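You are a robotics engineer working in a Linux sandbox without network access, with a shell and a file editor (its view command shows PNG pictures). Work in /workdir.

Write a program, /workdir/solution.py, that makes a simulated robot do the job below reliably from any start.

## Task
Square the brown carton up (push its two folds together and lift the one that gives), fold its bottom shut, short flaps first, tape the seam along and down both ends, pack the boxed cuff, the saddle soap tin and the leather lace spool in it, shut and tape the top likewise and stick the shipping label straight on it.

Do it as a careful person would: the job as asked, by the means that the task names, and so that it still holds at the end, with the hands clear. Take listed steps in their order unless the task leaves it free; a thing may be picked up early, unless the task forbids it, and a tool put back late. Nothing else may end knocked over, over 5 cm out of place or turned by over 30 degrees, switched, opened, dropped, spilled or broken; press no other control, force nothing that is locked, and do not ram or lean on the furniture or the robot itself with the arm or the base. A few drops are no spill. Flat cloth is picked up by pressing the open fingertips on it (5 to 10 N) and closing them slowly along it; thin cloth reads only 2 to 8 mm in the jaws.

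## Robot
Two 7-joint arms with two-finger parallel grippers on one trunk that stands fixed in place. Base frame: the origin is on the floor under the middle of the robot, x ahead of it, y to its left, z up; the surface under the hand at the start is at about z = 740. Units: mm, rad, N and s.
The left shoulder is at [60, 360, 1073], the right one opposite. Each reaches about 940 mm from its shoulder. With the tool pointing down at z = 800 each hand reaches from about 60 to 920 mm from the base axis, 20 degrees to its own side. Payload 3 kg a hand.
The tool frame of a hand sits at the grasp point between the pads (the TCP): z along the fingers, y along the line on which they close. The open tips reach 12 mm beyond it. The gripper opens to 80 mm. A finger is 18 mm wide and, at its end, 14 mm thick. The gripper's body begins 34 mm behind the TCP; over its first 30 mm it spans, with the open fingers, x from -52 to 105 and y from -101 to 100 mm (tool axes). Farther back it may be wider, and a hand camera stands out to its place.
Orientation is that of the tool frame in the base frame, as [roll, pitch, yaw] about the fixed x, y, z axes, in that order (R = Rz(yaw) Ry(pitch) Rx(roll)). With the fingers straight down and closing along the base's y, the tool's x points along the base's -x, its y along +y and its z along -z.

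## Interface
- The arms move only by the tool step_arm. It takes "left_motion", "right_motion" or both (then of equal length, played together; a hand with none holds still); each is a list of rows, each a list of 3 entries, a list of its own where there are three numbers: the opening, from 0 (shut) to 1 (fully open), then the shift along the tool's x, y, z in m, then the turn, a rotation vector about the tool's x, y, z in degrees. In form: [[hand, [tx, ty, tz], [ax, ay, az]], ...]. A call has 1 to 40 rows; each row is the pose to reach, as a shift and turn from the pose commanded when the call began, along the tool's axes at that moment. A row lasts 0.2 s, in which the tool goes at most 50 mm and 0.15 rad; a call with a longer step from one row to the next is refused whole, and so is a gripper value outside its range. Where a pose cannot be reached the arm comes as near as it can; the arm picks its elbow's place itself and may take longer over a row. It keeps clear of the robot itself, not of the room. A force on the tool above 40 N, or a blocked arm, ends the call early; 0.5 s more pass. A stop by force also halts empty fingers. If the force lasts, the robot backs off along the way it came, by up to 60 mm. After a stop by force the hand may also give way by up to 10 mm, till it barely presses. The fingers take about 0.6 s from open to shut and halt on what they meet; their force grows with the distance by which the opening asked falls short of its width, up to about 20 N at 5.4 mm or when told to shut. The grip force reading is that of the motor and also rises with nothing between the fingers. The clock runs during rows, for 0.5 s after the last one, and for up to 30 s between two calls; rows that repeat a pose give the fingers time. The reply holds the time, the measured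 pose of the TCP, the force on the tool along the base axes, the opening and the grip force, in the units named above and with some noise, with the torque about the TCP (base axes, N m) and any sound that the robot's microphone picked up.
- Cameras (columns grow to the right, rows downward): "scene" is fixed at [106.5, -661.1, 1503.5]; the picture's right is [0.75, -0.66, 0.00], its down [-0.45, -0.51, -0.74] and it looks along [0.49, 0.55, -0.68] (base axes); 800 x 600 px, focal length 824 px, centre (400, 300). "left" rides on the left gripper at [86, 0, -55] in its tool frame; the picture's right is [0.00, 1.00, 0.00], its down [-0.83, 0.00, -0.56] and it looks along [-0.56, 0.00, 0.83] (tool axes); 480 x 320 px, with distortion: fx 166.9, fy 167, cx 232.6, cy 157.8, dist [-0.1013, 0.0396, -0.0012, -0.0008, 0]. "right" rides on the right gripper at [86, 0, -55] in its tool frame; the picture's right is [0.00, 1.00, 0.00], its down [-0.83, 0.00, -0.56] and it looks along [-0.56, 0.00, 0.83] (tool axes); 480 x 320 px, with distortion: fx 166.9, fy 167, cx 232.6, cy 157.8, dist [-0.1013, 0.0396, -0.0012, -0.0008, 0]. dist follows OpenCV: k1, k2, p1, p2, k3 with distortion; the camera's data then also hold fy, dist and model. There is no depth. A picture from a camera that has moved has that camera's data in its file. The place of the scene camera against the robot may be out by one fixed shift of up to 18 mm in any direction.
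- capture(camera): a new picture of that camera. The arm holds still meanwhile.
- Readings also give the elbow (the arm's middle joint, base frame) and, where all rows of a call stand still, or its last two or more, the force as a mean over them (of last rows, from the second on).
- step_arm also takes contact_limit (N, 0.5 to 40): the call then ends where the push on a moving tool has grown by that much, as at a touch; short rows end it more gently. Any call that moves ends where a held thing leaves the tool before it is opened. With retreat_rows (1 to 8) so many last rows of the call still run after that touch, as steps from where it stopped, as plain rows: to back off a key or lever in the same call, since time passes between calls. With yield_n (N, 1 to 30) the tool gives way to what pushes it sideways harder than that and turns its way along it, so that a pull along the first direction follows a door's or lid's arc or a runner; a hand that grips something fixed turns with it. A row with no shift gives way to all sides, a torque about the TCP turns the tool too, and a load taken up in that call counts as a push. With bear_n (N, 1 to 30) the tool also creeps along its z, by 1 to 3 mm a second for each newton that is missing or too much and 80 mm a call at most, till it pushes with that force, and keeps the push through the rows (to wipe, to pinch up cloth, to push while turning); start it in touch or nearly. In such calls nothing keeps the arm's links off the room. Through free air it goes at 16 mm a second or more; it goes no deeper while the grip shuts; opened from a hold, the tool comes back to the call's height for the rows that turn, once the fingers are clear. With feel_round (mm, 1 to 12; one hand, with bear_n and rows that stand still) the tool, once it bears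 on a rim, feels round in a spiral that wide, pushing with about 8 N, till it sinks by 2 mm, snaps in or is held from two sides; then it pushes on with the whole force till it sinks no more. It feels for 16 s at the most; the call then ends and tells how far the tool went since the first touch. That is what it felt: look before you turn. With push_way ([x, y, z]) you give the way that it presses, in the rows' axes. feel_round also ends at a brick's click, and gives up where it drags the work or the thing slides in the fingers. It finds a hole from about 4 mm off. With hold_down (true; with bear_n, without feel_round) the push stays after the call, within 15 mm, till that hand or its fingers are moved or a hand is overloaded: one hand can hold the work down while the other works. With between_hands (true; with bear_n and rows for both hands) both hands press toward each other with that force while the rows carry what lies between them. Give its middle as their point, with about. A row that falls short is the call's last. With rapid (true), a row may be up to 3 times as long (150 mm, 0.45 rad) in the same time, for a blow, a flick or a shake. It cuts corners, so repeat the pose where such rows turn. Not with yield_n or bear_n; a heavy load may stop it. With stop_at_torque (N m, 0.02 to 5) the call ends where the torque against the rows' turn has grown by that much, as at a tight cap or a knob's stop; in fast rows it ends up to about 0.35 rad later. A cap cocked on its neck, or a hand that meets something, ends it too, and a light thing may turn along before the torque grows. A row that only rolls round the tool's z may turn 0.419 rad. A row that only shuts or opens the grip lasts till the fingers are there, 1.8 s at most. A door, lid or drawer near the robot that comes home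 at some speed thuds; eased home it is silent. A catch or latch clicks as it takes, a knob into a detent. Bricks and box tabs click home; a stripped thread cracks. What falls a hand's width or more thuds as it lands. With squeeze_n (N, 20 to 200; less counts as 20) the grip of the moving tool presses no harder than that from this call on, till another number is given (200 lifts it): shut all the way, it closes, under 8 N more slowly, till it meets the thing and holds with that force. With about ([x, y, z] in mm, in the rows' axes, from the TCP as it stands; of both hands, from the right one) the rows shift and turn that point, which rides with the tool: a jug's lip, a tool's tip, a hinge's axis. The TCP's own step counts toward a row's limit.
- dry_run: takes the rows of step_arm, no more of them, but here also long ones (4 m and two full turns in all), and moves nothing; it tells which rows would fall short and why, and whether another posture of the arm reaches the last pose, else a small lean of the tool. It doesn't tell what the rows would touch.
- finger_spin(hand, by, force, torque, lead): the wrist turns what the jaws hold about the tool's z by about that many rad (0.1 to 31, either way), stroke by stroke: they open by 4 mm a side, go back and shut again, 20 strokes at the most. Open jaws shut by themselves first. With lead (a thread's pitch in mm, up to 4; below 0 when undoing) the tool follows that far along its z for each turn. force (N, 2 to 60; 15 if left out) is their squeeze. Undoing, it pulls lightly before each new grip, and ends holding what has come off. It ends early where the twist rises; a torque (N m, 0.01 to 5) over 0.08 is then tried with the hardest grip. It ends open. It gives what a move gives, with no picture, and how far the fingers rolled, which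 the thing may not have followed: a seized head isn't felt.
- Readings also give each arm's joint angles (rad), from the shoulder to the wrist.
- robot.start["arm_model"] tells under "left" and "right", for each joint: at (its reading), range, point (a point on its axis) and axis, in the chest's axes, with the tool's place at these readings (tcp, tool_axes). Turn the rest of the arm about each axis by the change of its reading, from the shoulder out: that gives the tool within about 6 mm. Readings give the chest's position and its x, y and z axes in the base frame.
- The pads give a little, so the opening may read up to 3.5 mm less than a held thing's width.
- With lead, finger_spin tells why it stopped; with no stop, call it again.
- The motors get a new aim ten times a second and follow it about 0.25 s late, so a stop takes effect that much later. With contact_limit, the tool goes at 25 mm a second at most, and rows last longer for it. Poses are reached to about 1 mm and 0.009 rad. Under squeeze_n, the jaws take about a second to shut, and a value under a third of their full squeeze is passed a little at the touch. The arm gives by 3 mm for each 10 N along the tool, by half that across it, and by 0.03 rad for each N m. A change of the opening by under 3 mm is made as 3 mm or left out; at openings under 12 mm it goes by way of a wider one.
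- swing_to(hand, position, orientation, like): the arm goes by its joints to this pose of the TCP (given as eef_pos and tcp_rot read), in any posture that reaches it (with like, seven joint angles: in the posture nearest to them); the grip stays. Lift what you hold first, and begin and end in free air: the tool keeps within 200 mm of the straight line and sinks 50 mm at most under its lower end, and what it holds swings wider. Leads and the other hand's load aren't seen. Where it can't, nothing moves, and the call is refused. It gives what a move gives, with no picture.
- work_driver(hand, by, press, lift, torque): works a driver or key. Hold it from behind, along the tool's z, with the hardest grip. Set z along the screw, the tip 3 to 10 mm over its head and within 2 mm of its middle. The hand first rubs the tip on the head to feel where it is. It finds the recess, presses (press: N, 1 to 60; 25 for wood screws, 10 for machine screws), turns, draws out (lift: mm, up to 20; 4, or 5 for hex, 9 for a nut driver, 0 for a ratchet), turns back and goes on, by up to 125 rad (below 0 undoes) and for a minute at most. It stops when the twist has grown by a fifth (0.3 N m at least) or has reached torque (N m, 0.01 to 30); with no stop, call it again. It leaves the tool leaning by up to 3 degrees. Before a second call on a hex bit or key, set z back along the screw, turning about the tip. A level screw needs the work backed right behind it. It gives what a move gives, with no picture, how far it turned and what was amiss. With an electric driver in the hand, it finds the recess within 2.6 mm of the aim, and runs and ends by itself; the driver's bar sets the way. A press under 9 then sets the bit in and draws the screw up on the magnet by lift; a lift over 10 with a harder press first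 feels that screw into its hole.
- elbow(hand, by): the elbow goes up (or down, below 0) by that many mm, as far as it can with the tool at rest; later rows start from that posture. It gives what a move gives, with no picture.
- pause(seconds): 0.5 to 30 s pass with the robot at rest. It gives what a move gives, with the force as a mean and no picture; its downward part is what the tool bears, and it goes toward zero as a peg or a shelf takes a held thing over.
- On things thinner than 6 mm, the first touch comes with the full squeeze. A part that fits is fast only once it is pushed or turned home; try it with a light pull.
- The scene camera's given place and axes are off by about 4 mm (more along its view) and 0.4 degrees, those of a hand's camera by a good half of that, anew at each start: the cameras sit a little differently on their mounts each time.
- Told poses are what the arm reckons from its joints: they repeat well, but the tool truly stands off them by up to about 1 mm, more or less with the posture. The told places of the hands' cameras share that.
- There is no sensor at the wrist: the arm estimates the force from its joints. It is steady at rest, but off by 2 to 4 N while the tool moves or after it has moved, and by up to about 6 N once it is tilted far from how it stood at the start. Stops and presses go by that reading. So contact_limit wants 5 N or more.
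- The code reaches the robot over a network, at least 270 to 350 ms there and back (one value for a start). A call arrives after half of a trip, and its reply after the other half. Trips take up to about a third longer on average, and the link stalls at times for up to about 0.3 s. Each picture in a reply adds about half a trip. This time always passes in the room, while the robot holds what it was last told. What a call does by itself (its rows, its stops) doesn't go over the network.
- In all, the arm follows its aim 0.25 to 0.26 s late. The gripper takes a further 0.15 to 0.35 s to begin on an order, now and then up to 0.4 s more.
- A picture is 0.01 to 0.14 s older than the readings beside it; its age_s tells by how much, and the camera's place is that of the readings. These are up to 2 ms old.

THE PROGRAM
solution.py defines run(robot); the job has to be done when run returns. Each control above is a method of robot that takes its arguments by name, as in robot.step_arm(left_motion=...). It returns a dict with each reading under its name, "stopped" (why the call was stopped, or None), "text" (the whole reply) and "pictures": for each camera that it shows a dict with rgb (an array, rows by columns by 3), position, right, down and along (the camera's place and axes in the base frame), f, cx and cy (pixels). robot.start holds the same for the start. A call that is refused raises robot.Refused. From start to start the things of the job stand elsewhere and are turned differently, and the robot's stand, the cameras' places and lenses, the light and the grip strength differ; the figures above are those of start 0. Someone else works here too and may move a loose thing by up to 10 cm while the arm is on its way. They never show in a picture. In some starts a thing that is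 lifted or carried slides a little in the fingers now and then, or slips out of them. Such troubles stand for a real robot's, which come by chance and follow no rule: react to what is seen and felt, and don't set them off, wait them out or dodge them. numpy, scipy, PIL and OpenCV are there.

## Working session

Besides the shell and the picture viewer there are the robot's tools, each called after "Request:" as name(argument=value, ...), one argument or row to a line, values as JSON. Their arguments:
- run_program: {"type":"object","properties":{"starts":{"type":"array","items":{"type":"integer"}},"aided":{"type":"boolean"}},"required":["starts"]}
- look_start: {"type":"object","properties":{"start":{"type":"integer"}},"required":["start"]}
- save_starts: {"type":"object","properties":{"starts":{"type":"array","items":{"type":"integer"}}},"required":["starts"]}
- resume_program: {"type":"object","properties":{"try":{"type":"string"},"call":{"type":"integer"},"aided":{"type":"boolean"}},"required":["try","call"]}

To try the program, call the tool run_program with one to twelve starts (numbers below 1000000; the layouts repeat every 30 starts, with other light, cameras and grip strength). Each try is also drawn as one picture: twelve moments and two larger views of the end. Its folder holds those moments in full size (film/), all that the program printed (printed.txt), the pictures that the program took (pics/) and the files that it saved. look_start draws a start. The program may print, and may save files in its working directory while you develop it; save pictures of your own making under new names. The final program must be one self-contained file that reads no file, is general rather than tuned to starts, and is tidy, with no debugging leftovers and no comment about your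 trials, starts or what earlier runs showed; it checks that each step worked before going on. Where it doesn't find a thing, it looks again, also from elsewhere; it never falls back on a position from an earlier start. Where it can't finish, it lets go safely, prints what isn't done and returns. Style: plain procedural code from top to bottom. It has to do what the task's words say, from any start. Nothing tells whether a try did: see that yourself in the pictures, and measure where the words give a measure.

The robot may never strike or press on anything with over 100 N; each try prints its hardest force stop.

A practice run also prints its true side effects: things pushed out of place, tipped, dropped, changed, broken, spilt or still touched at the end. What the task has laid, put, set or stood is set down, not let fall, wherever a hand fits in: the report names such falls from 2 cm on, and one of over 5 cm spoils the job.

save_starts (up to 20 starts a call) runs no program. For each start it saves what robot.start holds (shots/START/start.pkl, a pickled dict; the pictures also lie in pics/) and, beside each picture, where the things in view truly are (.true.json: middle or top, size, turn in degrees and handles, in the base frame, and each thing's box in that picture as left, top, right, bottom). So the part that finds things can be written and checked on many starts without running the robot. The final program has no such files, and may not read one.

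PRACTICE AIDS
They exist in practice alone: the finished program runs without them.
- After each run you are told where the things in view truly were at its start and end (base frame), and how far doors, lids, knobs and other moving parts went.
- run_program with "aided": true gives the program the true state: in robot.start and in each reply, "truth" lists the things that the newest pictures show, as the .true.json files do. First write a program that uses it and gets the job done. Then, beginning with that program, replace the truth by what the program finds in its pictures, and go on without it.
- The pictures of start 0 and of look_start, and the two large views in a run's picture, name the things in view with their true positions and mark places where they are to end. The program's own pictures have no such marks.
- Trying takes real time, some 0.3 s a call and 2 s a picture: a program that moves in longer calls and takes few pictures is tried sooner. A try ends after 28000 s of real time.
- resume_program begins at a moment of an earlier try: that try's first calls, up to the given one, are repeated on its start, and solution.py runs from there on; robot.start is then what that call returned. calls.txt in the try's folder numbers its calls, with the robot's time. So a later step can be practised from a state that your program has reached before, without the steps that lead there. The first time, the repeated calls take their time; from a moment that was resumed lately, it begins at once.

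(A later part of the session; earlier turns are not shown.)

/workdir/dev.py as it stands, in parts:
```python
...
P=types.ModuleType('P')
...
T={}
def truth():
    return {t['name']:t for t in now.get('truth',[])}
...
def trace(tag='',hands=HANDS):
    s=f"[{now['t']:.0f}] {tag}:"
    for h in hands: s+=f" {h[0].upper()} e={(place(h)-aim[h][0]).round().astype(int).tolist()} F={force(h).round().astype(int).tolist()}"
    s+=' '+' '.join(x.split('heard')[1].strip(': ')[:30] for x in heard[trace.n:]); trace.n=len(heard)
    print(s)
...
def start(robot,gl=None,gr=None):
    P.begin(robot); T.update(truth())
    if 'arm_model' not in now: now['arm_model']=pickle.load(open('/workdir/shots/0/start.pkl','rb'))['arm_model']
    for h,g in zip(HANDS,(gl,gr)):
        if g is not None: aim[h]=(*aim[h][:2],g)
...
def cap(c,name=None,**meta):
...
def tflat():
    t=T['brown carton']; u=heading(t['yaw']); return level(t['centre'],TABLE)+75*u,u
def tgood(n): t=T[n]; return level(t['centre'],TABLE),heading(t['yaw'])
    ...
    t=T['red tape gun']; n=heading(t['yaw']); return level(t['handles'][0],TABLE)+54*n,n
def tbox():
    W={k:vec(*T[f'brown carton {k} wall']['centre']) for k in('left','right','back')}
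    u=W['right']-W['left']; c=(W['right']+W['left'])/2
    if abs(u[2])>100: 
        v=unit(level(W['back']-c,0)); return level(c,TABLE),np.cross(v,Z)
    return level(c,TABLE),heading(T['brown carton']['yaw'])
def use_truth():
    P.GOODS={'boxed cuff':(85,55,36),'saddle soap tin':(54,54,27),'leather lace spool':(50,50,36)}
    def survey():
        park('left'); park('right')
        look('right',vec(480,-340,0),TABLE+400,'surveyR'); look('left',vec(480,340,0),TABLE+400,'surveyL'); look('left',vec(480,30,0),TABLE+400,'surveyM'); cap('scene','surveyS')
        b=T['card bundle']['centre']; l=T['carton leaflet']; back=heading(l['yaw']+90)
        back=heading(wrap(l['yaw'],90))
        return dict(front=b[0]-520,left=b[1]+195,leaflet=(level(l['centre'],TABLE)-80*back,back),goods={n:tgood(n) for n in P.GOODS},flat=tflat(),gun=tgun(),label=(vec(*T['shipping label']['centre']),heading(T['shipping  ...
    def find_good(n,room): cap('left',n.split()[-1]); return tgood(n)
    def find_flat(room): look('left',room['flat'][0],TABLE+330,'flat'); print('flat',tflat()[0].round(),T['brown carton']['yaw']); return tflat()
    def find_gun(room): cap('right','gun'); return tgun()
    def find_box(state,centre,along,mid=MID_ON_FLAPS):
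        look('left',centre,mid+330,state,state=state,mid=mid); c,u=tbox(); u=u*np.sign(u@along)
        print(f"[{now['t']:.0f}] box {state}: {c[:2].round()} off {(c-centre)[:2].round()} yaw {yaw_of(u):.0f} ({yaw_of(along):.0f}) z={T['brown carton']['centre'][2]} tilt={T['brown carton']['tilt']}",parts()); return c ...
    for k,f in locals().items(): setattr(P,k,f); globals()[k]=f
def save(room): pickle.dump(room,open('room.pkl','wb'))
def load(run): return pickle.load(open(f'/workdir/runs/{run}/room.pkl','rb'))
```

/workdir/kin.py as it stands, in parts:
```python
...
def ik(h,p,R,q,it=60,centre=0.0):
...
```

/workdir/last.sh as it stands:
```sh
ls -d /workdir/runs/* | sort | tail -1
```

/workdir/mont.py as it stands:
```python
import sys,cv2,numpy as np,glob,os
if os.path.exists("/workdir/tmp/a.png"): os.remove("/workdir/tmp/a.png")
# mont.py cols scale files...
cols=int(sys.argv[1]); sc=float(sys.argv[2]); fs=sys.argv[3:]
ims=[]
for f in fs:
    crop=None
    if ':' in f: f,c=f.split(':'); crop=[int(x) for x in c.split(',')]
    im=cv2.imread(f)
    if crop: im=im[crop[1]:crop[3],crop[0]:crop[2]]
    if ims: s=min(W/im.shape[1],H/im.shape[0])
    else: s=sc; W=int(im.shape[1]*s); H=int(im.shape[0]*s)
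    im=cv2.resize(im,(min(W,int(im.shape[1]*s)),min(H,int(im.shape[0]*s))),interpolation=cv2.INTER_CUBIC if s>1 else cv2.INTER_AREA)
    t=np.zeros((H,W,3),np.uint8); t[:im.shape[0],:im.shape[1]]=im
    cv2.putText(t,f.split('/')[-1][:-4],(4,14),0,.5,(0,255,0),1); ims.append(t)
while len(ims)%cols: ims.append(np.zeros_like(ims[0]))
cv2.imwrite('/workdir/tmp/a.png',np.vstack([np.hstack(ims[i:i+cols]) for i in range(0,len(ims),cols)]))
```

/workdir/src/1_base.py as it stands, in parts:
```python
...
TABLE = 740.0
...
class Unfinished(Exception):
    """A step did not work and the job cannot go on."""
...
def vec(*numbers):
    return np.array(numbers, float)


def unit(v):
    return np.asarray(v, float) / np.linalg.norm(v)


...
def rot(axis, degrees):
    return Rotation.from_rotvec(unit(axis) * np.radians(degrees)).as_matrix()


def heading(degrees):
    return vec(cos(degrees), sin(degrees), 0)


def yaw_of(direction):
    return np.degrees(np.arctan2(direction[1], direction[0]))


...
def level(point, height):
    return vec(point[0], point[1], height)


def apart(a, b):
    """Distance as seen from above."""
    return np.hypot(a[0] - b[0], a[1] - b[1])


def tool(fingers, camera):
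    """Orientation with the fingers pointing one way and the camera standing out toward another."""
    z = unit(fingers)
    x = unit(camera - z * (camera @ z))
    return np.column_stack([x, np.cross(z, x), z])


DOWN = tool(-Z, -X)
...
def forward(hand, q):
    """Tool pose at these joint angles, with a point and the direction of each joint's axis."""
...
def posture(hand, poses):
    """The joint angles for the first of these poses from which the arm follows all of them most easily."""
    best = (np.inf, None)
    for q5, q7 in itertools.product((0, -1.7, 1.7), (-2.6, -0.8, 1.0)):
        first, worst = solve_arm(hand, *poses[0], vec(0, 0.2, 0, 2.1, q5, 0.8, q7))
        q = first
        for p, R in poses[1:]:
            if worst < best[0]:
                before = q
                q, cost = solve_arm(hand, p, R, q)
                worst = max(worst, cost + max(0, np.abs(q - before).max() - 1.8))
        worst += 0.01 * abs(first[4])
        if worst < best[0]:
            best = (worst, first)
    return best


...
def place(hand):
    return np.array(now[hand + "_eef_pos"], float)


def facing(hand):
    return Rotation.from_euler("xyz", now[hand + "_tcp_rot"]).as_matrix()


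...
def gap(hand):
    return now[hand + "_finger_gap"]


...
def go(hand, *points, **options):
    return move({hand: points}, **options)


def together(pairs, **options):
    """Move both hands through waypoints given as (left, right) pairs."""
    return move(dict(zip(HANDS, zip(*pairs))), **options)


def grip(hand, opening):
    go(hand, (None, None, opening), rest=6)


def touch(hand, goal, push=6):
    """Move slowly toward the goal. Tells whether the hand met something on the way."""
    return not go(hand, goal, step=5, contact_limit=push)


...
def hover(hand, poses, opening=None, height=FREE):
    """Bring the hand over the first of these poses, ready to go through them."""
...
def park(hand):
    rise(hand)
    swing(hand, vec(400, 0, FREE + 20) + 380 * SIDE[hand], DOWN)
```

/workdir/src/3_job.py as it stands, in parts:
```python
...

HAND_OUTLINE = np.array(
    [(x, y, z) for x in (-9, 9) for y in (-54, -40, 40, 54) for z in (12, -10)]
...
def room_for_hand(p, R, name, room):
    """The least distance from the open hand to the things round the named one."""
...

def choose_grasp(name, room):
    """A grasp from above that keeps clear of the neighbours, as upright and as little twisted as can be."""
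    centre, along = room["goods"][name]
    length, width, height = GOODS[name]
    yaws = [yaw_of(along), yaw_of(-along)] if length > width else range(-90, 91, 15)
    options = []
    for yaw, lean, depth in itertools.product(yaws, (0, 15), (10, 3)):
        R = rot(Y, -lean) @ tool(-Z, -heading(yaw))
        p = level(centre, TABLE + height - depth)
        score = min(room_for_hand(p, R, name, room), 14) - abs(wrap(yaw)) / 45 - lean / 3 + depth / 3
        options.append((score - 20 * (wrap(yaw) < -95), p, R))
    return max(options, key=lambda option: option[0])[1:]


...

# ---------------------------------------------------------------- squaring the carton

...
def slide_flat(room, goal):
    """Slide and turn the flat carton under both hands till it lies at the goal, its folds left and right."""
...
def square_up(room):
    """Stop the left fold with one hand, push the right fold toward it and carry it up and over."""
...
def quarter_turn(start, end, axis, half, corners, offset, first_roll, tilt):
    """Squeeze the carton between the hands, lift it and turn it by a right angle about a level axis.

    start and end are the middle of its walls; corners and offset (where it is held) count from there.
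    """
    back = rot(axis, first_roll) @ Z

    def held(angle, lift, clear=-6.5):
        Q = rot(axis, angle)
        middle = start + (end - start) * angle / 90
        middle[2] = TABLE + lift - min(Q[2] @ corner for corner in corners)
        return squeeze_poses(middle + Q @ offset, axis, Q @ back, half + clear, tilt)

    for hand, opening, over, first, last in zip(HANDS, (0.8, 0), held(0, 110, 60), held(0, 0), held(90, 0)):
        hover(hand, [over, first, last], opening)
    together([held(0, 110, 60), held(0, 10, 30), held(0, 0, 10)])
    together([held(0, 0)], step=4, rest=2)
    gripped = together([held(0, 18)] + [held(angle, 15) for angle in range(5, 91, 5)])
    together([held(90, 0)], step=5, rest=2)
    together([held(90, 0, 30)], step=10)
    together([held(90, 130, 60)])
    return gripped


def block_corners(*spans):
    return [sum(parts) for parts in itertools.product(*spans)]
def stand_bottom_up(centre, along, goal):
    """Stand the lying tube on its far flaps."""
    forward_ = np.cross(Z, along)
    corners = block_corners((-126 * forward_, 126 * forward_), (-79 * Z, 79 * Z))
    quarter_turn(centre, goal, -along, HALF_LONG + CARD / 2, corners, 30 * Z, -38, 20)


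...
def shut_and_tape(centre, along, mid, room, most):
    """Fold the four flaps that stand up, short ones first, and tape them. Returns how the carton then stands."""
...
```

```bash
cd /workdir; d=$(./last.sh); head -5 $d/printed.txt | cut -c1-300; ls $d $d/film | head -50; cat $d/calls.txt | head -30; python3 mont.py 2 1.5 $d/v0[0-3]*.png
```

```text
220.0 720.0
!! [27] ['pick_up:329', 'set_aside:348'] None ["left hand out of reach, approached as far as the arm can: row 3 (row 3: the arm would meet the robot's body; short by 30.0 mm and 0.0 rad)"]
!! [29] ['pick_up:334', 'set_aside:348'] None ["left hand out of reach, approached as far as the arm can: row 1 (row 1: the arm would meet the robot's body; short by 29.0 mm and 0.0 rad)"]
!! [30] ['pick_up:341', 'set_aside:348'] None ["left hand out of reach, approached as far as the arm can: row 1 (row 1: the arm would meet the robot's body; short by 29.0 mm and 0.0 rad)"]
!! [32] ['pick_up:329', 'set_aside:348'] None ["left hand out of reach, approached as far as the arm can: row 1 (row 1: the arm would meet the robot's body; short by 29.0 mm and 0.0 rad)"]
/workdir/runs/032_start12:
calls.txt
film
film.png
pics
printed.txt
prog.py
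room.pkl
solution.py
v00_surveyR.json
v00_surveyR.png
v01_surveyL.json
v01_surveyL.png
v02_surveyM.json
v02_surveyM.png
v03_surveyS.json
v03_surveyS.png
v04_spool.json
v04_spool.png
v05_spool.json
v05_spool.png
v06_spool.json
v06_spool.png
v07_spool.json
v07_spool.png
v08_spool.json
v08_spool.png

/workdir/runs/032_start12/film:
00_0s.png
01_7s.png
02_14s.png
03_14s.png
04_21s.png
05_22s.png
06_27s.png
07_33s.png
08_39s.png
09_39s.png
10_45s.png
11_47s.png
1 1.3 s step_arm
2 3.0 s swing_to
3 4.3 s step_arm
4 7.1 s swing_to
5 9.5 s swing_to
6 10.8 s step_arm
7 11.2 s capture
8 13.6 s swing_to
9 15.1 s step_arm
10 15.5 s capture
11 18.5 s swing_to
12 20.6 s step_arm
13 21.1 s capture
14 21.8 s capture
15 25.5 s swing_to
16 27.4 s step_arm
17 27.8 s capture
18 29.2 s step_arm
19 30.4 s step_arm
20 31.6 s step_arm
21 32.1 s capture
22 33.4 s step_arm
23 34.5 s step_arm
24 35.6 s step_arm
25 36.0 s capture
26 37.3 s step_arm
27 38.3 s step_arm
28 39.5 s step_arm
29 39.9 s capture
30 41.2 s step_arm
```

View /workdir/tmp/a.png

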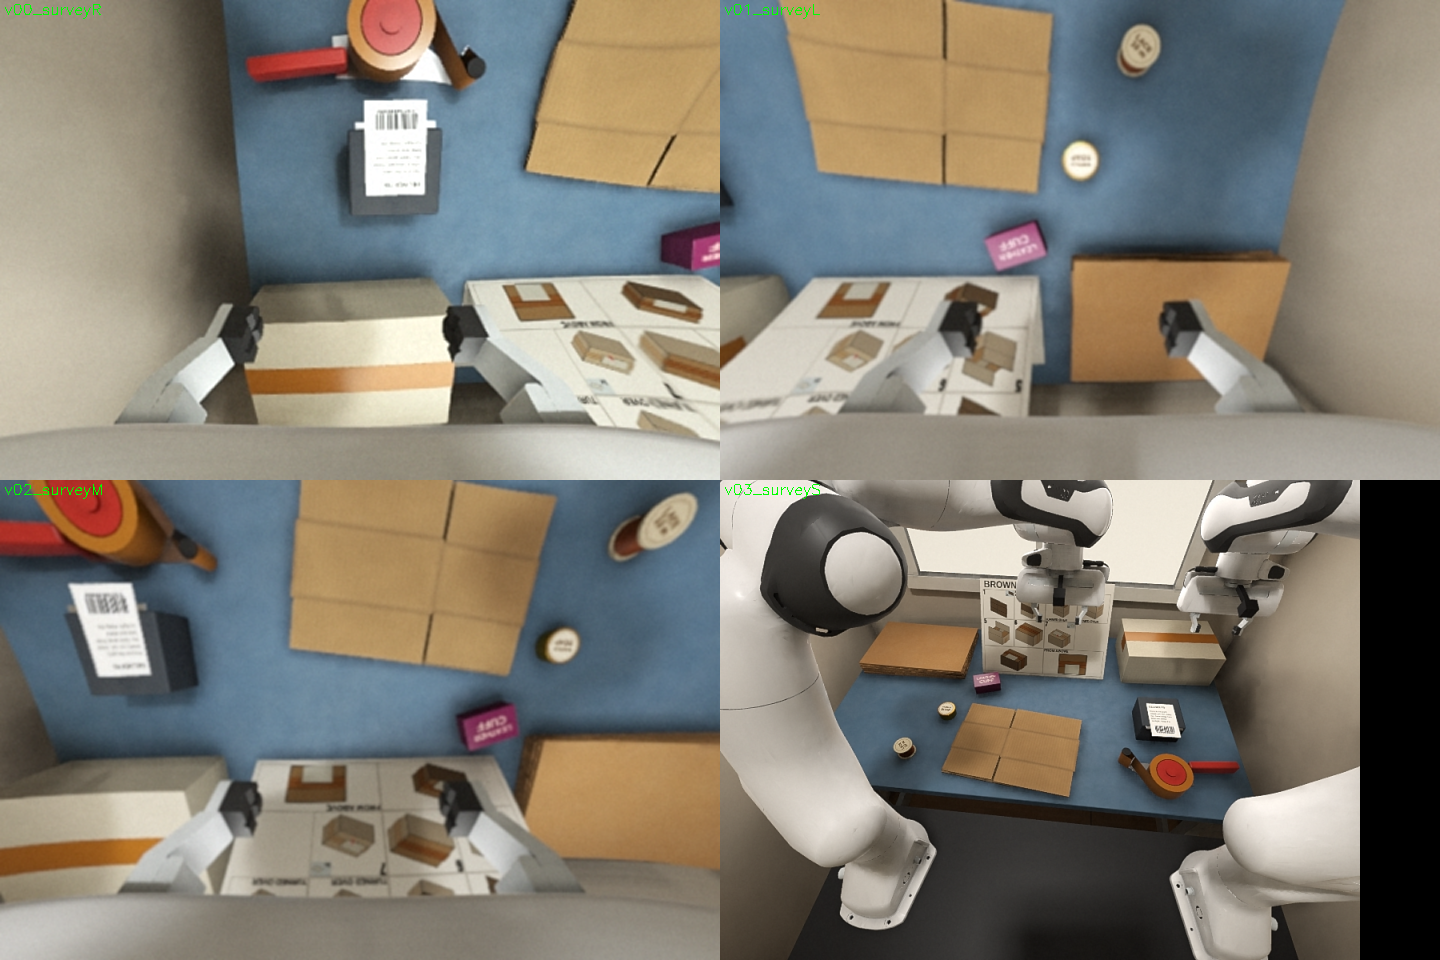

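```bash
cd /workdir; cat > solution.py <<'E'
import sys; sys.path.insert(0,'/workdir')
import dev; from dev import *
import re
def dry(h,poses):
    p0,R0,_=aim[h]
    rows=[[1.,(R0.T@(p-p0)/1000).tolist(),Rotation.from_matrix(R0.T@R).as_rotvec(degrees=True).tolist()] for p,R in poses]
    return P.robot.dry_run(**{h+'_motion':rows})
def run(robot):
    start(robot); park('left'); park('right')
    first=True
    for cam,name in ((-X,'-X'),(Y,'+Y'),(-Y,'-Y'),(unit(X-Y),'+X-Y')):
      for z in (770,880,1000):
        s=f'cam {name} z {z}: '
        for y in (160,260,360,460,560):
            R=tool(-Z,cam); xs=list(range(420,130,-10))
            r=dry('left',[(vec(450,y,z),R)]+[(vec(x,y,z),R) for x in xs])
            if first: print({k:v for k,v in r.items() if not k.startswith(('left','right','chest'))}); first=False
            m=re.search(r'row (\d+)',r['text'])
            s+=f"y{y}:{xs[max(0,int(m.group(1))-2)] if m else None}{'B' if 'body' in r['text'].split('row')[1 if m else 0] else ''} "
        print(s)
E
```

```text
(no output)
```

Request:
run_program(
  starts=[12],
  aided=true,
)

```text
start 12: the program ran to its end; ended at 33 s after 64 calls; force stops 0; side effects: none; picture: runs/033_start12/film.png
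truly, at the start (base frame, mm): brown carton middle [381.0, 202.0, 742.0], turned -97.0 degrees; boxed cuff middle [598.0, 256.0, 758.0], turned -72.0 degrees; brown carton inside top [337.0, 207.0, 818.0], turned -97.0 degrees; saddle soap tin middle [469.0, 357.0, 753.0], turned -92.0 degrees; leather lace spool middle [321.0, 435.0, 758.0], turned 46.0 degrees; shipping label middle [455.0, -283.0, 815.0], turned -88.0 degrees; brown carton back top flap middle [452.0, 43.0, 751.0], turned to 0.0 degrees (shut 90.0, open 0.0); brown carton front top flap middle [469.0, 192.0, 742.0], turned to 0.0 degrees (shut 90.0, open 0.0); brown carton back wall middle [364.0, 53.0, 751.0], turned to 178.0 degrees (shut 90.0, open 0.0); brown carton left top flap middle [469.0, 222.0, 748.0], turned to 0.0 degrees (shut 90.0, open 0.0); carton leaflet middle [760.0, 79.0, 873.0], turned -89.0 degrees; brown carton left wall middle [384.0, 232.0, 748.0], turned to 2.0 degrees (shut 90.0, open 0.0); brown carton back bottom flap middle [276.0, 63.0, 751.0], turned to 0.0 degrees (shut 90.0, open 0.0); brown carton front bottom flap middle [293.0, 212.0, 742.0], turned to 0.0 degrees (shut 90.0, open 0.0); brown carton left bottom flap middle [300.0, 241.0, 748.0], turned to 0.0 degrees (shut 90.0, open 0.0); card bundle middle [740.0, 525.0, 761.0], turned -90.0 degrees
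truly, at the end (base frame, mm): brown carton middle [381.0, 202.0, 742.0], turned -97.0 degrees; boxed cuff middle [598.0, 256.0, 758.0], turned -72.0 degrees; brown carton inside top [337.0, 207.0, 818.0], turned -97.0 degrees; saddle soap tin middle [469.0, 357.0, 753.0], turned -92.0 degrees; leather lace spool middle [321.0, 435.0, 758.0], turned 46.0 degrees; shipping label middle [455.0, -283.0, 815.0], turned -88.0 degrees; label feeder middle [481.0, -283.0, 777.0], turned -88.0 degrees; red tape gun middle [315.0, -325.0, 769.0], turned 96.0 degrees; brown carton left wall middle [384.0, 232.0, 748.0], turned to 2.0 degrees (shut 90.0, open 0.0); brown carton left bottom flap middle [300.0, 241.0, 748.0], turned to 0.0 degrees (shut 90.0, open 0.0); brown carton left top flap middle [469.0, 222.0, 748.0], turned to 0.0 degrees (shut 90.0, open 0.0); brown carton front bottom flap middle [293.0, 212.0, 742.0], turned to 0.0 degrees (shut 90.0, open 0.0); brown carton front top flap middle [469.0, 192.0, 742.0], turned to 0.0 degrees (shut 90.0, open 0.0)
truly, parts that move: brown carton back top flap turns from 90 (shut) to 0 (open) degrees: 0 at the start, 0 to 0 on the way, 0 at the end; brown carton front top flap turns from 90 (shut) to 0 (open) degrees: 0 at the start, 0 to 0 on the way, 0 at the end; brown carton back wall turns from 90 (shut) to 0 (open) degrees: 178 at the start, 178 to 178 on the way, 178 at the end; brown carton left top flap turns from 90 (shut) to 0 (open) degrees: 0 at the start, 0 to 0 on the way, 0 at the end; brown carton left wall turns from 90 (shut) to 0 (open) degrees: 2 at the start, 2 to 2 on the way, 2 at the end; brown carton back bottom flap turns from 90 (shut) to 0 (open) degrees: 0 at the start, 0 to 0 on the way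, 0 at the end; brown carton front bottom flap turns from 90 (shut) to 0 (open) degrees: 0 at the start, 0 to 0 on the way, 0 at the end; brown carton left bottom flap turns from 90 (shut) to 0 (open) degrees: 0 at the start, 0 to 0 on the way, 0 at the end
op_z': [740.0, 767.0]}, {'name': 'leather lace spool', 'centre': [321.0, 435.0, 758.0], 'size': [50.0, 50.0, 36.0], 'yaw': 46.0, 'tilt': 0, 'foot_top_z': [740.0, 776.0]}, {'name': 'shipping label', 'centre': [455.0, -283.0, 815.0], 'size': [76.0, 114.0, 0.0], 'yaw': -88.0, 'tilt': 0, 'foot_top_z': [814.0, 816.0]}, {'name': 'label feeder', 'centre': [481.0, -283.0, 777.0], 'size': [120.0, 118.0, 75.0], 'yaw': -88.0, 'tilt': 0, 'foot_top_z': [740.0, 815.0]}, {'name': 'red tape gun', 'centre': [315.0, -325.0, 769.0], 'size': [307.0, 125.0, 58.0], 'yaw': 96.0, 'tilt': 0, 'foot_top_z': [740.0, 798.0], 'handles': [[342.0, -417.0, 769.0]]}, {'name': 'brown carton left wall', 'centre': [384.0, 232.0, 748.0], 'moves': 'turns', 'axis': [-0.99, 0.11, 0.0], 'pivot': [376.0, 157.0, 749.0], 'now': 2.0, 'shut_open': [90.0, 0.0]}, {'name': 'brown carton left bottom flap', 'centre': [300.0, 241.0, 748.0], 'handles': [[268.0, 221.0, 749.0]], 'moves': 'turns', 'axis': [-0.11, -0.99, 0.03], 'pivot': [338.0, 237.0, 748.0], 'now': 0.0, 'shut_open': [90.0, 0.0]}, {'name': 'brown carton left top flap', 'centre': [469.0, 222.0, 748.0], 'handles': [[498.0, 219.0, 748.0]], 'moves': 'turns', 'axis': [0.11, 0.99, -0.03], 'pivot': [431.0, 226.0, 748.0], 'now': 0.0, 'shut_open': [90.0, 0.0]}, {'name': 'brown carton front bottom flap', 'centre': [293.0, 212.0, 742.0], 'handles': [[267.0, 249.0, 742.0]], 'moves': 'turns', 'axis': [0.11, 0.99, 0.0], 'pivot': [331.0, 208.0, 742.0], 'now': 0.0, 'shut_open': [90.0, 0.0]}, {'name': 'brown carton front top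 flap', 'centre': [469.0, 192.0, 742.0], 'handles': [[499.0, 188.0, 742.0]], 'moves': 'turns', 'axis': [-0.11, -0.99, 0.0], 'pivot': [431.0, 196.0, 742.0], 'now': 0.0, 'shut_open': [90.0, 0.0]}], 'pictures': {}}
cam -X z 770: y160:None y260:210 y360:260 y460:170 y560:None 
cam -X z 880: y160:210 y260:290 y360:310 y460:290 y560:210 
cam -X z 1000: y160:None y260:250 y360:270 y460:230 y560:None 
cam +Y z 770: y160:None y260:220 y360:260 y460:190 y560:None 
cam +Y z 880: y160:210 y260:290 y360:310 y460:290 y560:210 
cam +Y z 1000: y160:None y260:240 y360:260 y460:230 y560:None 
cam -Y z 770: y160:None y260:220 y360:250 y460:190 y560:None 
cam -Y z 880: y160:210 y260:290 y360:310 y460:290 y560:210 
cam -Y z 1000: y160:None y260:240 y360:260 y460:230 y560:None 
cam +X-Y z 770: y160:None y260:180 y360:220 y460:230 y560:None 
cam +X-Y z 880: y160:310 y260:290 y360:310 y460:290 y560:210 
cam +X-Y z 1000: y160:280 y260:240 y360:260 y460:240 y560:None
```

```bash
cd /workdir/tmp; cat > off.py <<'E'
import sys; sys.path.insert(0,'/workdir')
import os; os.chdir('/workdir/tmp')
import dev; from dev import *
now.update(pickle.load(open('/workdir/shots/0/start.pkl','rb')))
E
python3 - <<'E'
from off import *
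import kin,time
for p in [(350,440,876),(320,360,880),(270,360,770),(280,360,1000),(321,435,876),(300,360,812)]:
    q,e,m=kin.ik('left',vec(*p),DOWN,vec(0,0,0,2.5,0,.6,0)); f=forward('left',q)
    t=time.time(); c,q2=posture('left',[(vec(*p),DOWN)])
    print(p,q.round(2),round(e,3),'wrist-shoulder',np.linalg.norm(f[2][5]-f[2][1]).round(), 'posture',round(c,2),q2.round(2),round(time.time()-t,2))
E
grep -o "joint angles[^]]*]" /workdir/runs/033_start12/printed.txt | head -2; head -c 900 /workdir/runs/033_start12/printed.txt;  python3 -c "
import json;d=json.load(open('/workdir/runs/032_start12/v04_spool.json'));print(d['tcp'])"
```

```text
(350, 440, 876) [-0.17 -0.32 -0.13  3.03 -0.1   0.43 -0.21] 0.0 wrist-shoulder 213.0 posture 0.31 [-0.28 -0.31  0.01  3.03  0.01  0.43 -0.27] 0.06
(320, 360, 880) [ 0.   -0.53  0.    3.04 -0.    0.51  0.  ] 0.3 wrist-shoulder 213.0 posture 0.67 [ 0.92 -1.09 -1.34  3.04 -1.29  1.12  0.81] 0.06
(270, 360, 770) [-0.    0.07  0.    3.04  0.   -0.18 -0.  ] 0.48 wrist-shoulder 213.0 posture 0.08 [ 0.05  0.28  0.19  2.79  2.5  -0.09 -2.27] 0.06
(280, 360, 1000) [ 0.   -1.16  0.    3.04 -0.    1.19  0.  ] 0.159 wrist-shoulder 213.0 posture 0.48 [ 0.73 -1.42 -0.77  3.04 -0.76  1.5   0.66] 0.05
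(321, 435, 876) [-0.17 -0.44 -0.17  3.04 -0.16  0.46 -0.18] 0.205 wrist-shoulder 213.0 posture 0.58 [ 0.53 -0.7  -1.14  3.04 -1.04  0.75  0.39] 0.05
(300, 360, 812) [ 0.   -0.2  -0.    3.04 -0.    0.12  0.  ] 0.413 wrist-shoulder 213.0 posture 0.18 [-0.54  0.24  0.72  2.71  2.56 -0.29 -2.42] 0.07
{'stopped': None, 'text': 'every row is in reach', 'every row is in reach': '', 'truth': [{'name': 'brown carton', 'centre': [381.0, 202.0, 742.0], 'size': [210.0, 101.0, 4.0], 'yaw': -97.0, 'tilt': 0, 'foot_top_z': [740.0, 743.0]}, {'name': 'boxed cuff', 'centre': [598.0, 256.0, 758.0], 'size': [85.0, 55.0, 36.0], 'yaw': -72.0, 'tilt': 0, 'foot_top_z': [740.0, 776.0]}, {'name': 'brown carton inside', 'top': [337.0, 207.0, 818.0], 'size': [198.0, 138.0], 'yaw': -97.0}, {'name': 'saddle soap tin', 'centre': [469.0, 357.0, 753.0], 'size': [54.0, 54.0, 27.0], 'yaw': -92.0, 'tilt': 0, 'foot_top_z': [740.0, 767.0]}, {'name': 'leather lace spool', 'centre': [321.0, 435.0, 758.0], 'size': [50.0, 50.0, 36.0], 'yaw': 46.0, 'tilt': 0, 'foot_top_z': [740.0, 776.0]}, {'name': 'shipping label', 'centre': [455.0, -283.0, 815.0], 'size': [76.0, 114.0, 0.0], 'yaw': -88.0, 'tilt': 0, 'foot_top_z': [814.0[[321.4, 434.8, 905.8], [[-0.9999907317483523, -0.0015942821635357481, -0.003999335166974373], [-0.0015926401752804848, 0.999998646167058, -0.00041371647646432975], [0.003999989333341867, -0.00040734314017457963, -0.9999919170457825]]]
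```

```bash
cd /workdir
python3 - <<'E'
import re
s=open('src/3_job.py').read()
a=s.index('def choose_grasp'); b=s.index('# ---------------------------------------------------------------- squaring')
s=s[:a]+'''def goods_tool(yaw, lean, roll=0):
    """Fingers down and closing across the yaw, leaning about their closing line and rolled about the other."""
    return rot(Z, yaw) @ rot(X, roll) @ rot(Y, lean) @ DOWN


def backed_off(p, R, distance):
    return p - distance * R[:, 2], R


def choose_grasp(name, room, leans):
    """The best grasp that keeps clear of the neighbours and suits the arm: place, orientation and lean."""
    centre, along = room["goods"][name]
    length, width, height = GOODS[name]
    yaws = [yaw_of(along), yaw_of(-along)] if length > width else range(-90, 91, 15)
    options = []
    for yaw, lean, roll, depth in itertools.product(yaws, leans, (0, -15, 15), (10, 3)):
        p, R = level(centre, TABLE + height - depth), goods_tool(yaw, lean, roll)
        score = min(room_for_hand(p, R, name, room), 14) - abs(yaw) / 45 + (lean - abs(roll)) / 8 + depth / 3
        options.append((score, p, R, lean))
    for _, p, R, lean in sorted(options, key=lambda option: -option[0]):
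        if posture("left", [backed_off(p, R, 110), (p + 42 * Z, R), (p, R)])[0] < 0.3:
            return p, R, lean
    raise Unfinished(f"the {name} is out of reach")


def holds(name):
    return abs(gap("left") - GOODS[name][1]) < 6


def pick_up(name, room, leans):
    """Take one of the goods in the left hand and lift it a little. Returns the grasp."""
    for _ in range(6):
        p, R, lean = choose_grasp(name, room, leans)
        if apart(p, place("left")) > 130 or np.trace(facing("left").T @ R) < 2.5:
            hover("left", [backed_off(p, R, 110), (p, R)], 1, TABLE + 230)
        go("left", (*backed_off(p, R, 110), 1), rest=1)
        expected = p
        room["goods"][name] = find_good(name, room)
        p, R, lean = choose_grasp(name, room, leans)
        if apart(p, expected) > 25 or np.trace(facing("left").T @ R) < 2.8:
            continue
        if go("left", backed_off(p, R, 55)) and go("left", p, step=12, contact_limit=10):
            grip("left", 0)
            go("left", p + 42 * Z, step=15, rest=1)
            if holds(name):
                return p, R, lean
            go("left", p + 2 * Z, step=15)
            grip("left", 1)
        go("left", backed_off(p, R, 110))
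    raise Unfinished(f"the {name} could not be picked up")


def set_aside(name, spot, room):
    """Carry one of the goods, low over the table, to a spot."""
    for _ in range(4):
        p, R, lean = pick_up(name, room, (GOODS_LEAN, 0, -GOODS_LEAN))
        p, R = level(spot, p[2]), goods_tool(0, lean)
        go("left", (p + 42 * Z, R), step=25, turn=0.1)
        if holds(name):
            go("left", p + 12 * Z)
            touch("left", p - 3 * Z)
        grip("left", 1)
        go("left", backed_off(p, R, 110), rest=1)
        room["goods"][name] = (level(spot, TABLE), X)
        room["goods"][name] = find_good(name, room)
        if apart(room["goods"][name][0], spot) < 30:
            return
    raise Unfinished(f"the {name} could not be set aside")


def clear_the_bench(room):
    """Stand the goods in a row along the table's left edge, out of the way of the hands."""
    near_to_far = sorted(GOODS, key=lambda name: room["goods"][name][0][0])
    for name in sorted(GOODS, key=lambda name: -room["goods"][name][0][1]):
        set_aside(name, vec(room["front"] + 85 + 120 * near_to_far.index(name), room["left"] - 62, 0), room)


'''+s[b:]
s=s.replace('HAND_OUTLINE =','GOODS_LEAN = 20\nHAND_OUTLINE =',1)
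open('src/3_job.py','w').write(s)
s=open('src/1_base.py').read()
s=s.replace("worst += 0.01 * abs(first[4])","worst += 0.01 * abs(first[4]) + 0.6 * max(0, abs(first[4]) - 1.9)")
open('src/1_base.py','w').write(s)
s=open('dev.py').read()
s=s.replace("vec(480,","vec(410,")
open('dev.py','w').write(s)
E
cat > solution.py <<'E'
import sys; sys.path.insert(0,'/workdir')
import dev; from dev import *
def run(robot):
    start(robot); use_truth()
    room=P.survey(); print(room['front'],room['left'])
    mid=room['left']-620
    room['spot']=vec(max(420,room['front']+170),max(mid+70,30),TABLE); save(room)
    clear_the_bench(room); trace('cleared'); save(room)
    nose=room['gun'][0]+195*room['gun'][1]
    slide_flat(room,vec(room['front']+175,max(mid+80,nose[1]+310,room['label'][0][1]+390),TABLE)); save(room)
    c,u=square_up(room); room['flat']=None; save(room)
    c,u=P.find_box('lying',c,u,TABLE+79)
    stand_bottom_up(c,u,room['spot'])
    c,u=P.find_box('open',room['spot'],u)
E
```

```text
(no output)
```

Request:
run_program(
  starts=[12],
  aided=true,
)

```text
start 12: the program crashed; ended at 191 s after 96 calls; force stops 0; side effects: order carton back is still touched; picture: runs/034_start12/film.png
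truly, at the start (base frame, mm): brown carton middle [381.0, 202.0, 742.0], turned -97.0 degrees; boxed cuff middle [598.0, 256.0, 758.0], turned -72.0 degrees; brown carton inside top [337.0, 207.0, 818.0], turned -97.0 degrees; saddle soap tin middle [469.0, 357.0, 753.0], turned -92.0 degrees; leather lace spool middle [321.0, 435.0, 758.0], turned 46.0 degrees; shipping label middle [455.0, -283.0, 815.0], turned -88.0 degrees; brown carton back top flap middle [452.0, 43.0, 751.0], turned to 0.0 degrees (shut 90.0, open 0.0); brown carton front top flap middle [469.0, 192.0, 742.0], turned to 0.0 degrees (shut 90.0, open 0.0); brown carton back wall middle [364.0, 53.0, 751.0], turned to 178.0 degrees (shut 90.0, open 0.0); brown carton left top flap middle [469.0, 222.0, 748.0], turned to 0.0 degrees (shut 90.0, open 0.0); carton leaflet middle [760.0, 79.0, 873.0], turned -89.0 degrees; brown carton left wall middle [384.0, 232.0, 748.0], turned to 2.0 degrees (shut 90.0, open 0.0); brown carton back bottom flap middle [276.0, 63.0, 751.0], turned to 0.0 degrees (shut 90.0, open 0.0); brown carton front bottom flap middle [293.0, 212.0, 742.0], turned to 0.0 degrees (shut 90.0, open 0.0); brown carton left bottom flap middle [300.0, 241.0, 748.0], turned to 0.0 degrees (shut 90.0, open 0.0); card bundle middle [740.0, 525.0, 761.0], turned -90.0 degrees
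truly, at the end (base frame, mm): boxed cuff middle [544.0, 656.0, 758.0], turned 0.0 degrees; brown carton inside top [360.0, 302.0, 818.0], turned -83.0 degrees; saddle soap tin middle [426.0, 658.0, 753.0], turned -62.0 degrees; leather lace spool middle [306.0, 658.0, 758.0], turned 46.0 degrees; shipping label middle [455.0, -283.0, 815.0], turned -88.0 degrees; brown carton back wall middle [423.0, 159.0, 751.0], turned to 178.0 degrees (shut 90.0, open 0.0); brown carton back bottom flap middle [335.0, 148.0, 751.0], turned to 0.0 degrees (shut 90.0, open 0.0); brown carton right bottom flap middle [342.0, 119.0, 744.0], turned to 0.1 degrees (shut 90.0, open 0.0); brown carton front bottom flap middle [316.0, 297.0, 742.0], turned to 0.1 degrees (shut 90.0, open 0.0); brown carton right wall middle [426.0, 129.0, 744.0], turned to 2.0 degrees (shut 90.0, open 0.0); brown carton left wall middle [400.0, 338.0, 748.0], turned to 2.0 degrees (shut 90.0, open 0.0); brown carton left bottom flap middle [316.0, 327.0, 748.0], turned to 0.0 degrees (shut 90.0, open 0.0); brown carton back top flap middle [511.0, 170.0, 751.0], turned to 0.0 degrees (shut 90.0, open 0.0); brown carton front top flap middle [492.0, 319.0, 742.0], turned to 0.1 degrees (shut 90.0, open 0.0); brown carton right top flap middle [511.0, 140.0, 744.0], turned to 0.0 degrees (shut 90.0, open 0.0); brown carton left top flap middle [485.0, 348.0, 748.0], turned to 0.0 degrees (shut 90.0, open 0.0)
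truly, parts that move: brown carton back top flap turns from 90 (shut) to 0 (open) degrees: 0 at the start, 0 to 0 on the way, 0 at the end; brown carton front top flap turns from 90 (shut) to 0 (open) degrees: 0 at the start, 0 to 0.1 on the way, 0.1 at the end; brown carton back wall turns from 90 (shut) to 0 (open) degrees: 178 at the start, 178 to 178 on the way, 178 at the end; brown carton left top flap turns from 90 (shut) to 0 (open) degrees: 0 at the start, 0 to 0 on the way, 0 at the end; brown carton left wall turns from 90 (shut) to 0 (open) degrees: 2 at the start, 2 to 2 on the way, 2 at the end; brown carton back bottom flap turns from 90 (shut) to 0 (open) degrees: 0 at the start, 0 to 0 on the way, 0 at the end; brown carton front bottom flap turns from 90 (shut) to 0 (open) degrees: 0 at the start, 0 to 0.1 on the way, 0.1 at the end; brown carton left bottom flap turns from 90 (shut) to 0 (open) degrees: 0 at the start, 0 to 0 on the way, 0 at the end
220.0 720.0
[101] cleared: L e=[1, 0, -1] F=[3, 1, 3] R e=[0, 0, 0] F=[-1, -1, 1] 
flat [372. 128. 740.] -97.0
flat [372. 128. 740.] -97.0
flat [372. 128. 740.] -97.0
Traceback (most recent call last):
  File "solution.py", line 10, in run
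    slide_flat(room,vec(room['front']+175,max(mid+80,nose[1]+310,room['label'][0][1]+390),TABLE)); save(room)
    ~~~~~~~~~~^^^^^^^^^^^^^^^^^^^^^^^^^^^^^^^^^^^^^^^^^^^^^^^^^^^^^^^^^^^^^^^^^^^^^^^^^^^^^^^^^^^
  File "prog.py", line 413, in slide_flat
    need(touch(hand, p - 10 * Z), "the flat carton was not felt")
    ~~~~^^^^^^^^^^^^^^^^^^^^^^^^^^^^^^^^^^^^^^^^^^^^^^^^^^^^^^^^^
  File "prog.py", line 241, in need
    raise Unfinished(complaint)
P.Unfinished: the flat carton was not felt
```

```bash
cd /workdir; python3 - <<'E'
s=open('dev.py').read()
s=s.replace("""    t=T['brown carton']; u=heading(t['yaw']); return level(t['centre'],TABLE)+75*u,u""","""    t=truth()['brown carton inside']; u=heading(t['yaw']); return level(t['top'],TABLE)+75*u+44.5*np.cross(Z,u),u""")
s=s.replace("tflat()[0].round(),T['brown carton']['yaw'])","tflat()[0].round(),yaw_of(tflat()[1]).round())")
a=s.index('def tbox'); b=s.index('def use_truth')
s=s[:a]+'''def tbox():
    t=truth(); W={k:vec(*t[f'brown carton {k} wall']['centre']) for k in('left','right','back') if f'brown carton {k} wall' in t}
    if 'brown carton' in t: W['front']=vec(*t['brown carton']['centre'])
    if 'left' in W and 'right' in W: c=(W['right']+W['left'])/2
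    elif 'front' in W and 'back' in W: c=(W['front']+W['back'])/2
    else: raise Exception('walls unseen '+str(list(t)))
    k=[k for k in('back','front') if k in W][0]
    if abs((W[k]-c)[2])<20 and 'left' in W and abs((W['left']-c)[2])>100: return level(c,TABLE),np.cross(unit(level(W[k]-c,0)),Z),c[2]
    return level(c,TABLE),heading(T['brown carton inside']['yaw']),c[2]
'''+s[b:]
s=s.replace("c,u=tbox(); u=u*np.sign(u@along)","c,u,z=tbox(); u=u*np.sign(u@along)").replace("z={T['brown carton']['centre'][2]} tilt={T['brown carton']['tilt']}","z={z}")
open('dev.py','w').write(s)
E
cat > solution.py <<'E'
import sys; sys.path.insert(0,'/workdir')
import dev; from dev import *
def run(robot):
    start(robot,1,1); use_truth(); room=load('034_start12'); save(room)
    mid=room['left']-620
    nose=room['gun'][0]+195*room['gun'][1]
    slide_flat(room,vec(room['front']+175,max(mid+80,nose[1]+310,room['label'][0][1]+390),TABLE)); save(room)
    c,u=square_up(room); room['flat']=None; save(room)
    c,u=P.find_box('lying',c,u,TABLE+79)
    stand_bottom_up(c,u,room['spot'])
    c,u=P.find_box('open',room['spot'],u)
    shut_and_tape(c,u,MID_ON_FLAPS,room,168)
E
awk '$2>98 && $2<104' runs/034_start12/calls.txt
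```

```text
53 98.4 s step_arm
54 100.9 s step_arm
55 101.3 s capture
56 103.3 s step_arm
```

Request:
resume_program(
  try="034_start12",
  call=55,
  aided=true,
)

```text
start 12: the program crashed; ended at 309 s after 79 calls; force stops 1, the hardest at 48 N; side effects: none; picture: runs/035_start12/film.png
truly, at the start (base frame, mm): brown carton middle [381.0, 202.0, 742.0], turned -97.0 degrees; boxed cuff middle [598.0, 256.0, 758.0], turned -72.0 degrees; brown carton inside top [337.0, 207.0, 818.0], turned -97.0 degrees; saddle soap tin middle [469.0, 357.0, 753.0], turned -92.0 degrees; leather lace spool middle [321.0, 435.0, 758.0], turned 46.0 degrees; shipping label middle [455.0, -283.0, 815.0], turned -88.0 degrees; brown carton back top flap middle [452.0, 43.0, 751.0], turned to 0.0 degrees (shut 90.0, open 0.0); brown carton front top flap middle [469.0, 192.0, 742.0], turned to 0.0 degrees (shut 90.0, open 0.0); brown carton back wall middle [364.0, 53.0, 751.0], turned to 178.0 degrees (shut 90.0, open 0.0); brown carton left top flap middle [469.0, 222.0, 748.0], turned to 0.0 degrees (shut 90.0, open 0.0); carton leaflet middle [760.0, 79.0, 873.0], turned -89.0 degrees; brown carton left wall middle [384.0, 232.0, 748.0], turned to 2.0 degrees (shut 90.0, open 0.0); brown carton back bottom flap middle [276.0, 63.0, 751.0], turned to 0.0 degrees (shut 90.0, open 0.0); brown carton front bottom flap middle [293.0, 212.0, 742.0], turned to 0.0 degrees (shut 90.0, open 0.0); brown carton left bottom flap middle [300.0, 241.0, 748.0], turned to 0.0 degrees (shut 90.0, open 0.0); card bundle middle [740.0, 525.0, 761.0], turned -90.0 degrees
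truly, at the end (base frame, mm): brown carton middle [403.0, 172.0, 742.0], turned -89.0 degrees; boxed cuff middle [544.0, 656.0, 758.0], turned 0.0 degrees; saddle soap tin middle [426.0, 658.0, 753.0], turned -62.0 degrees; leather lace spool middle [306.0, 658.0, 758.0], turned 46.0 degrees; shipping label middle [455.0, -283.0, 815.0], turned -88.0 degrees; brown carton back bottom flap middle [314.0, 162.0, 895.0], turned to 0.0 degrees (shut 90.0, open 0.0); brown carton back wall middle [403.0, 165.0, 895.0], turned to 93.0 degrees (shut 90.0, open 0.0); brown carton back top flap middle [492.0, 167.0, 895.0], turned to 0.0 degrees (shut 90.0, open 0.0); brown carton left bottom flap middle [315.0, 273.0, 819.0], turned to 0.0 degrees (shut 90.0, open 0.0); brown carton right bottom flap middle [321.0, 59.0, 818.0], turned to 0.0 degrees (shut 90.0, open 0.0); brown carton left wall middle [400.0, 275.0, 819.0], turned to 87.0 degrees (shut 90.0, open 0.0); brown carton right wall middle [406.0, 62.0, 819.0], turned to 87.0 degrees (shut 90.0, open 0.0); brown carton front bottom flap middle [314.0, 170.0, 742.0], turned to 0.7 degrees (shut 90.0, open 0.0); brown carton left top flap middle [485.0, 277.0, 819.0], turned to 1.3 degrees (shut 90.0, open 0.0); brown carton right top flap middle [491.0, 65.0, 818.0], turned to 1.4 degrees (shut 90.0, open 0.0)
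truly, parts that move: brown carton back top flap turns from 90 (shut) to 0 (open) degrees: 0 at the start, 0 to 0 on the way, 0 at the end; brown carton front top flap turns from 90 (shut) to 0 (open) degrees: 0 at the start, 0 to 1.8 on the way, 1.2 at the end; brown carton back wall turns from 90 (shut) to 0 (open) degrees: 178 at the start, 45 to 178 on the way, 93 at the end; brown carton left top flap turns from 90 (shut) to 0 (open) degrees: 0 at the start, 0 to 6.3 on the way, 1.3 at the end; brown carton left wall turns from 90 (shut) to 0 (open) degrees: 2 at the start, 2 to 135 on the way, 87 at the end; brown carton back bottom flap turns from 90 (shut) to 0 (open) degrees: 0 at the start, 0 to 0 on the way, 0 at the end; brown carton front bottom flap turns from 90 (shut) to 0 (open) degrees: 0 at the start, 0 to 0.7 on the way, 0.7 at the end; brown carton left bottom flap turns from 90 (shut) to 0 (open) degrees: 0 at the start, 0 to 0 on the way, 0 at the end
flat [372. 127. 740.] -97.0
flat [396. 180. 740.] -90.0
[199] box lying: [396. 248.] off [ 1. -7.] yaw -89 (-90) z=819.0 bbf=0 btf=0 bw=93 ftf=0 lbf=0 ltf=0 lw=87 rbf=0 rtf=0 rw=87 
[240] box open: [403. 168.] off [-17.  -2.] yaw -88 (-89) z=819.0 bbf=0 btf=0 bw=93 lbf=0 ltf=1 lw=87 rbf=0 rtf=2 rw=87 
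!! [254] ['fold_short_flaps:567', 'shut_and_tape:684'] stopped in row 19 (left hand): the force on the tool passed its limit at 48 N (the readings are from after the []
[293] box short flaps in: [403. 168.] off [0. 0.] yaw -89 (-88) z=819.0 bbf=0 btf=0 bw=93 lbf=0 ltf=1 lw=87 rbf=0 rtf=1 rw=87 
Traceback (most recent call last):
  File "solution.py", line 12, in run
    shut_and_tape(c,u,MID_ON_FLAPS,room,168)
    ~~~~~~~~~~~~~^^^^^^^^^^^^^^^^^^^^^^^^^^^
  File "prog.py", line 687, in shut_and_tape
    centre, along = swivel(centre, along, mid, room["spot"], X, 12 * (mid == MID_ON_FLAPS))
                    ~~~~~~^^^^^^^^^^^^^^^^^^^^^^^^^^^^^^^^^^^^^^^^^^^^^^^^^^^^^^^^^^^^^^^^^
  File "prog.py", line 522, in swivel
    need(1 < gap("right") < 7, "the long flap was missed")
    ~~~~^^^^^^^^^^^^^^^^^^^^^^^^^^^^^^^^^^^^^^^^^^^^^^^^^^
  File "prog.py", line 241, in need
    raise Unfinished(complaint)
P.Unfinished: the long flap was missed
```

```bash
cd /workdir; d=$(./last.sh); awk '$2>195 && $2<245' $d/calls.txt | tr '\n' ';'; ls $d/film; python3 mont.py 3 0.65 $(ls $d/film/*.png | sed -n 4,9p)
```

```text
93 196.2 s swing_to;94 198.0 s step_arm;95 199.3 s step_arm;96 199.8 s capture;97 201.2 s step_arm;98 204.3 s swing_to;99 206.2 s step_arm;100 210.4 s swing_to;101 212.3 s step_arm;102 214.9 s step_arm;103 217.2 s step_arm;104 221.9 s step_arm;105 223.8 s step_arm;106 225.5 s step_arm;107 227.2 s step_arm;108 228.7 s step_arm;109 232.3 s swing_to;110 233.8 s step_arm;111 236.6 s swing_to;112 238.5 s step_arm;113 239.8 s step_arm;114 240.3 s capture;115 243.5 s swing_to;00_0s.png
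01_18s.png
02_36s.png
03_56s.png
04_76s.png
05_98s.png
06_127s.png
07_152s.png
08_181s.png
09_212s.png
10_250s.png
11_309s.png
```

View /workdir/tmp/a.png

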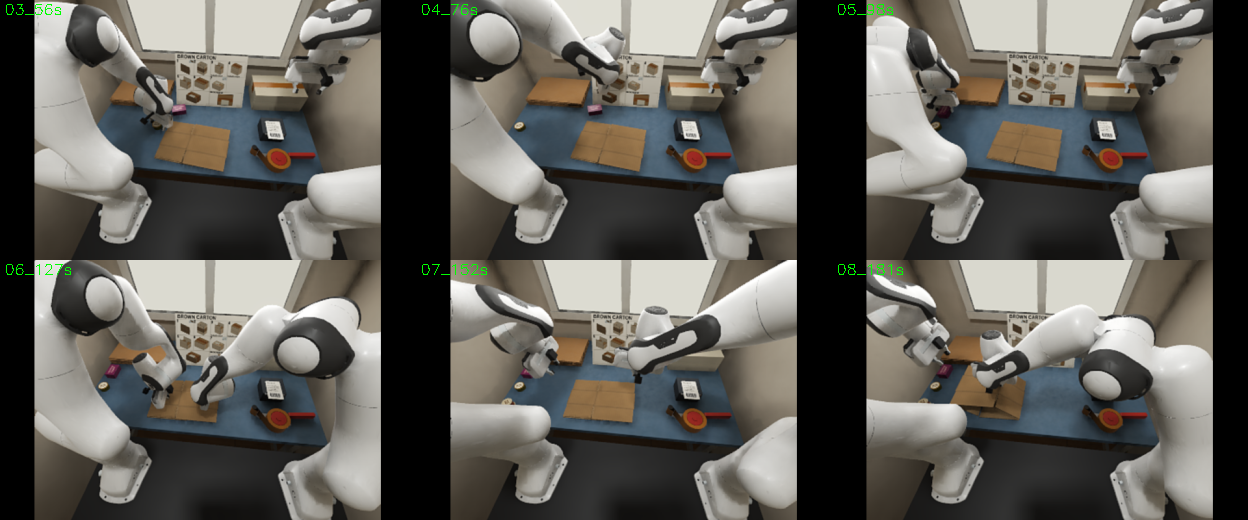

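```bash
cd /workdir; python3 - <<'E'
s=open('src/3_job.py').read()
s=s.replace("""    together([held(0, 0)], step=4, rest=2)
    gripped = together([held(0, 18)] + [held(angle, 15) for angle in range(5, 91, 5)])
""","""    together([held(0, 0)], step=4, rest=2)
    trace("squeezed")
    together([held(0, 18)], rest=2)
    trace("lifted")
    together([held(angle, 15) for angle in range(5, 46, 5)], rest=2)
    trace("half")
    gripped = together([held(angle, 15) for angle in range(50, 91, 5)], rest=2)
    trace("turned")
""")
open('src/3_job.py','w').write(s)
E
cat > solution.py <<'E'
import sys; sys.path.insert(0,'/workdir')
import dev; from dev import *
def tr(tag): trace(tag); cap('scene',tag); print(gap('left'),gap('right'),{k[13:]:v['centre'] for k,v in truth().items() if 'wall' in k})
def run(robot):
    start(robot,1,.5); use_truth(); room=load('035_start12'); save(room); P.trace=tr
    stand_bottom_up(vec(396,248,740),heading(-89),room['spot'])
E
```

```text
(no output)
```

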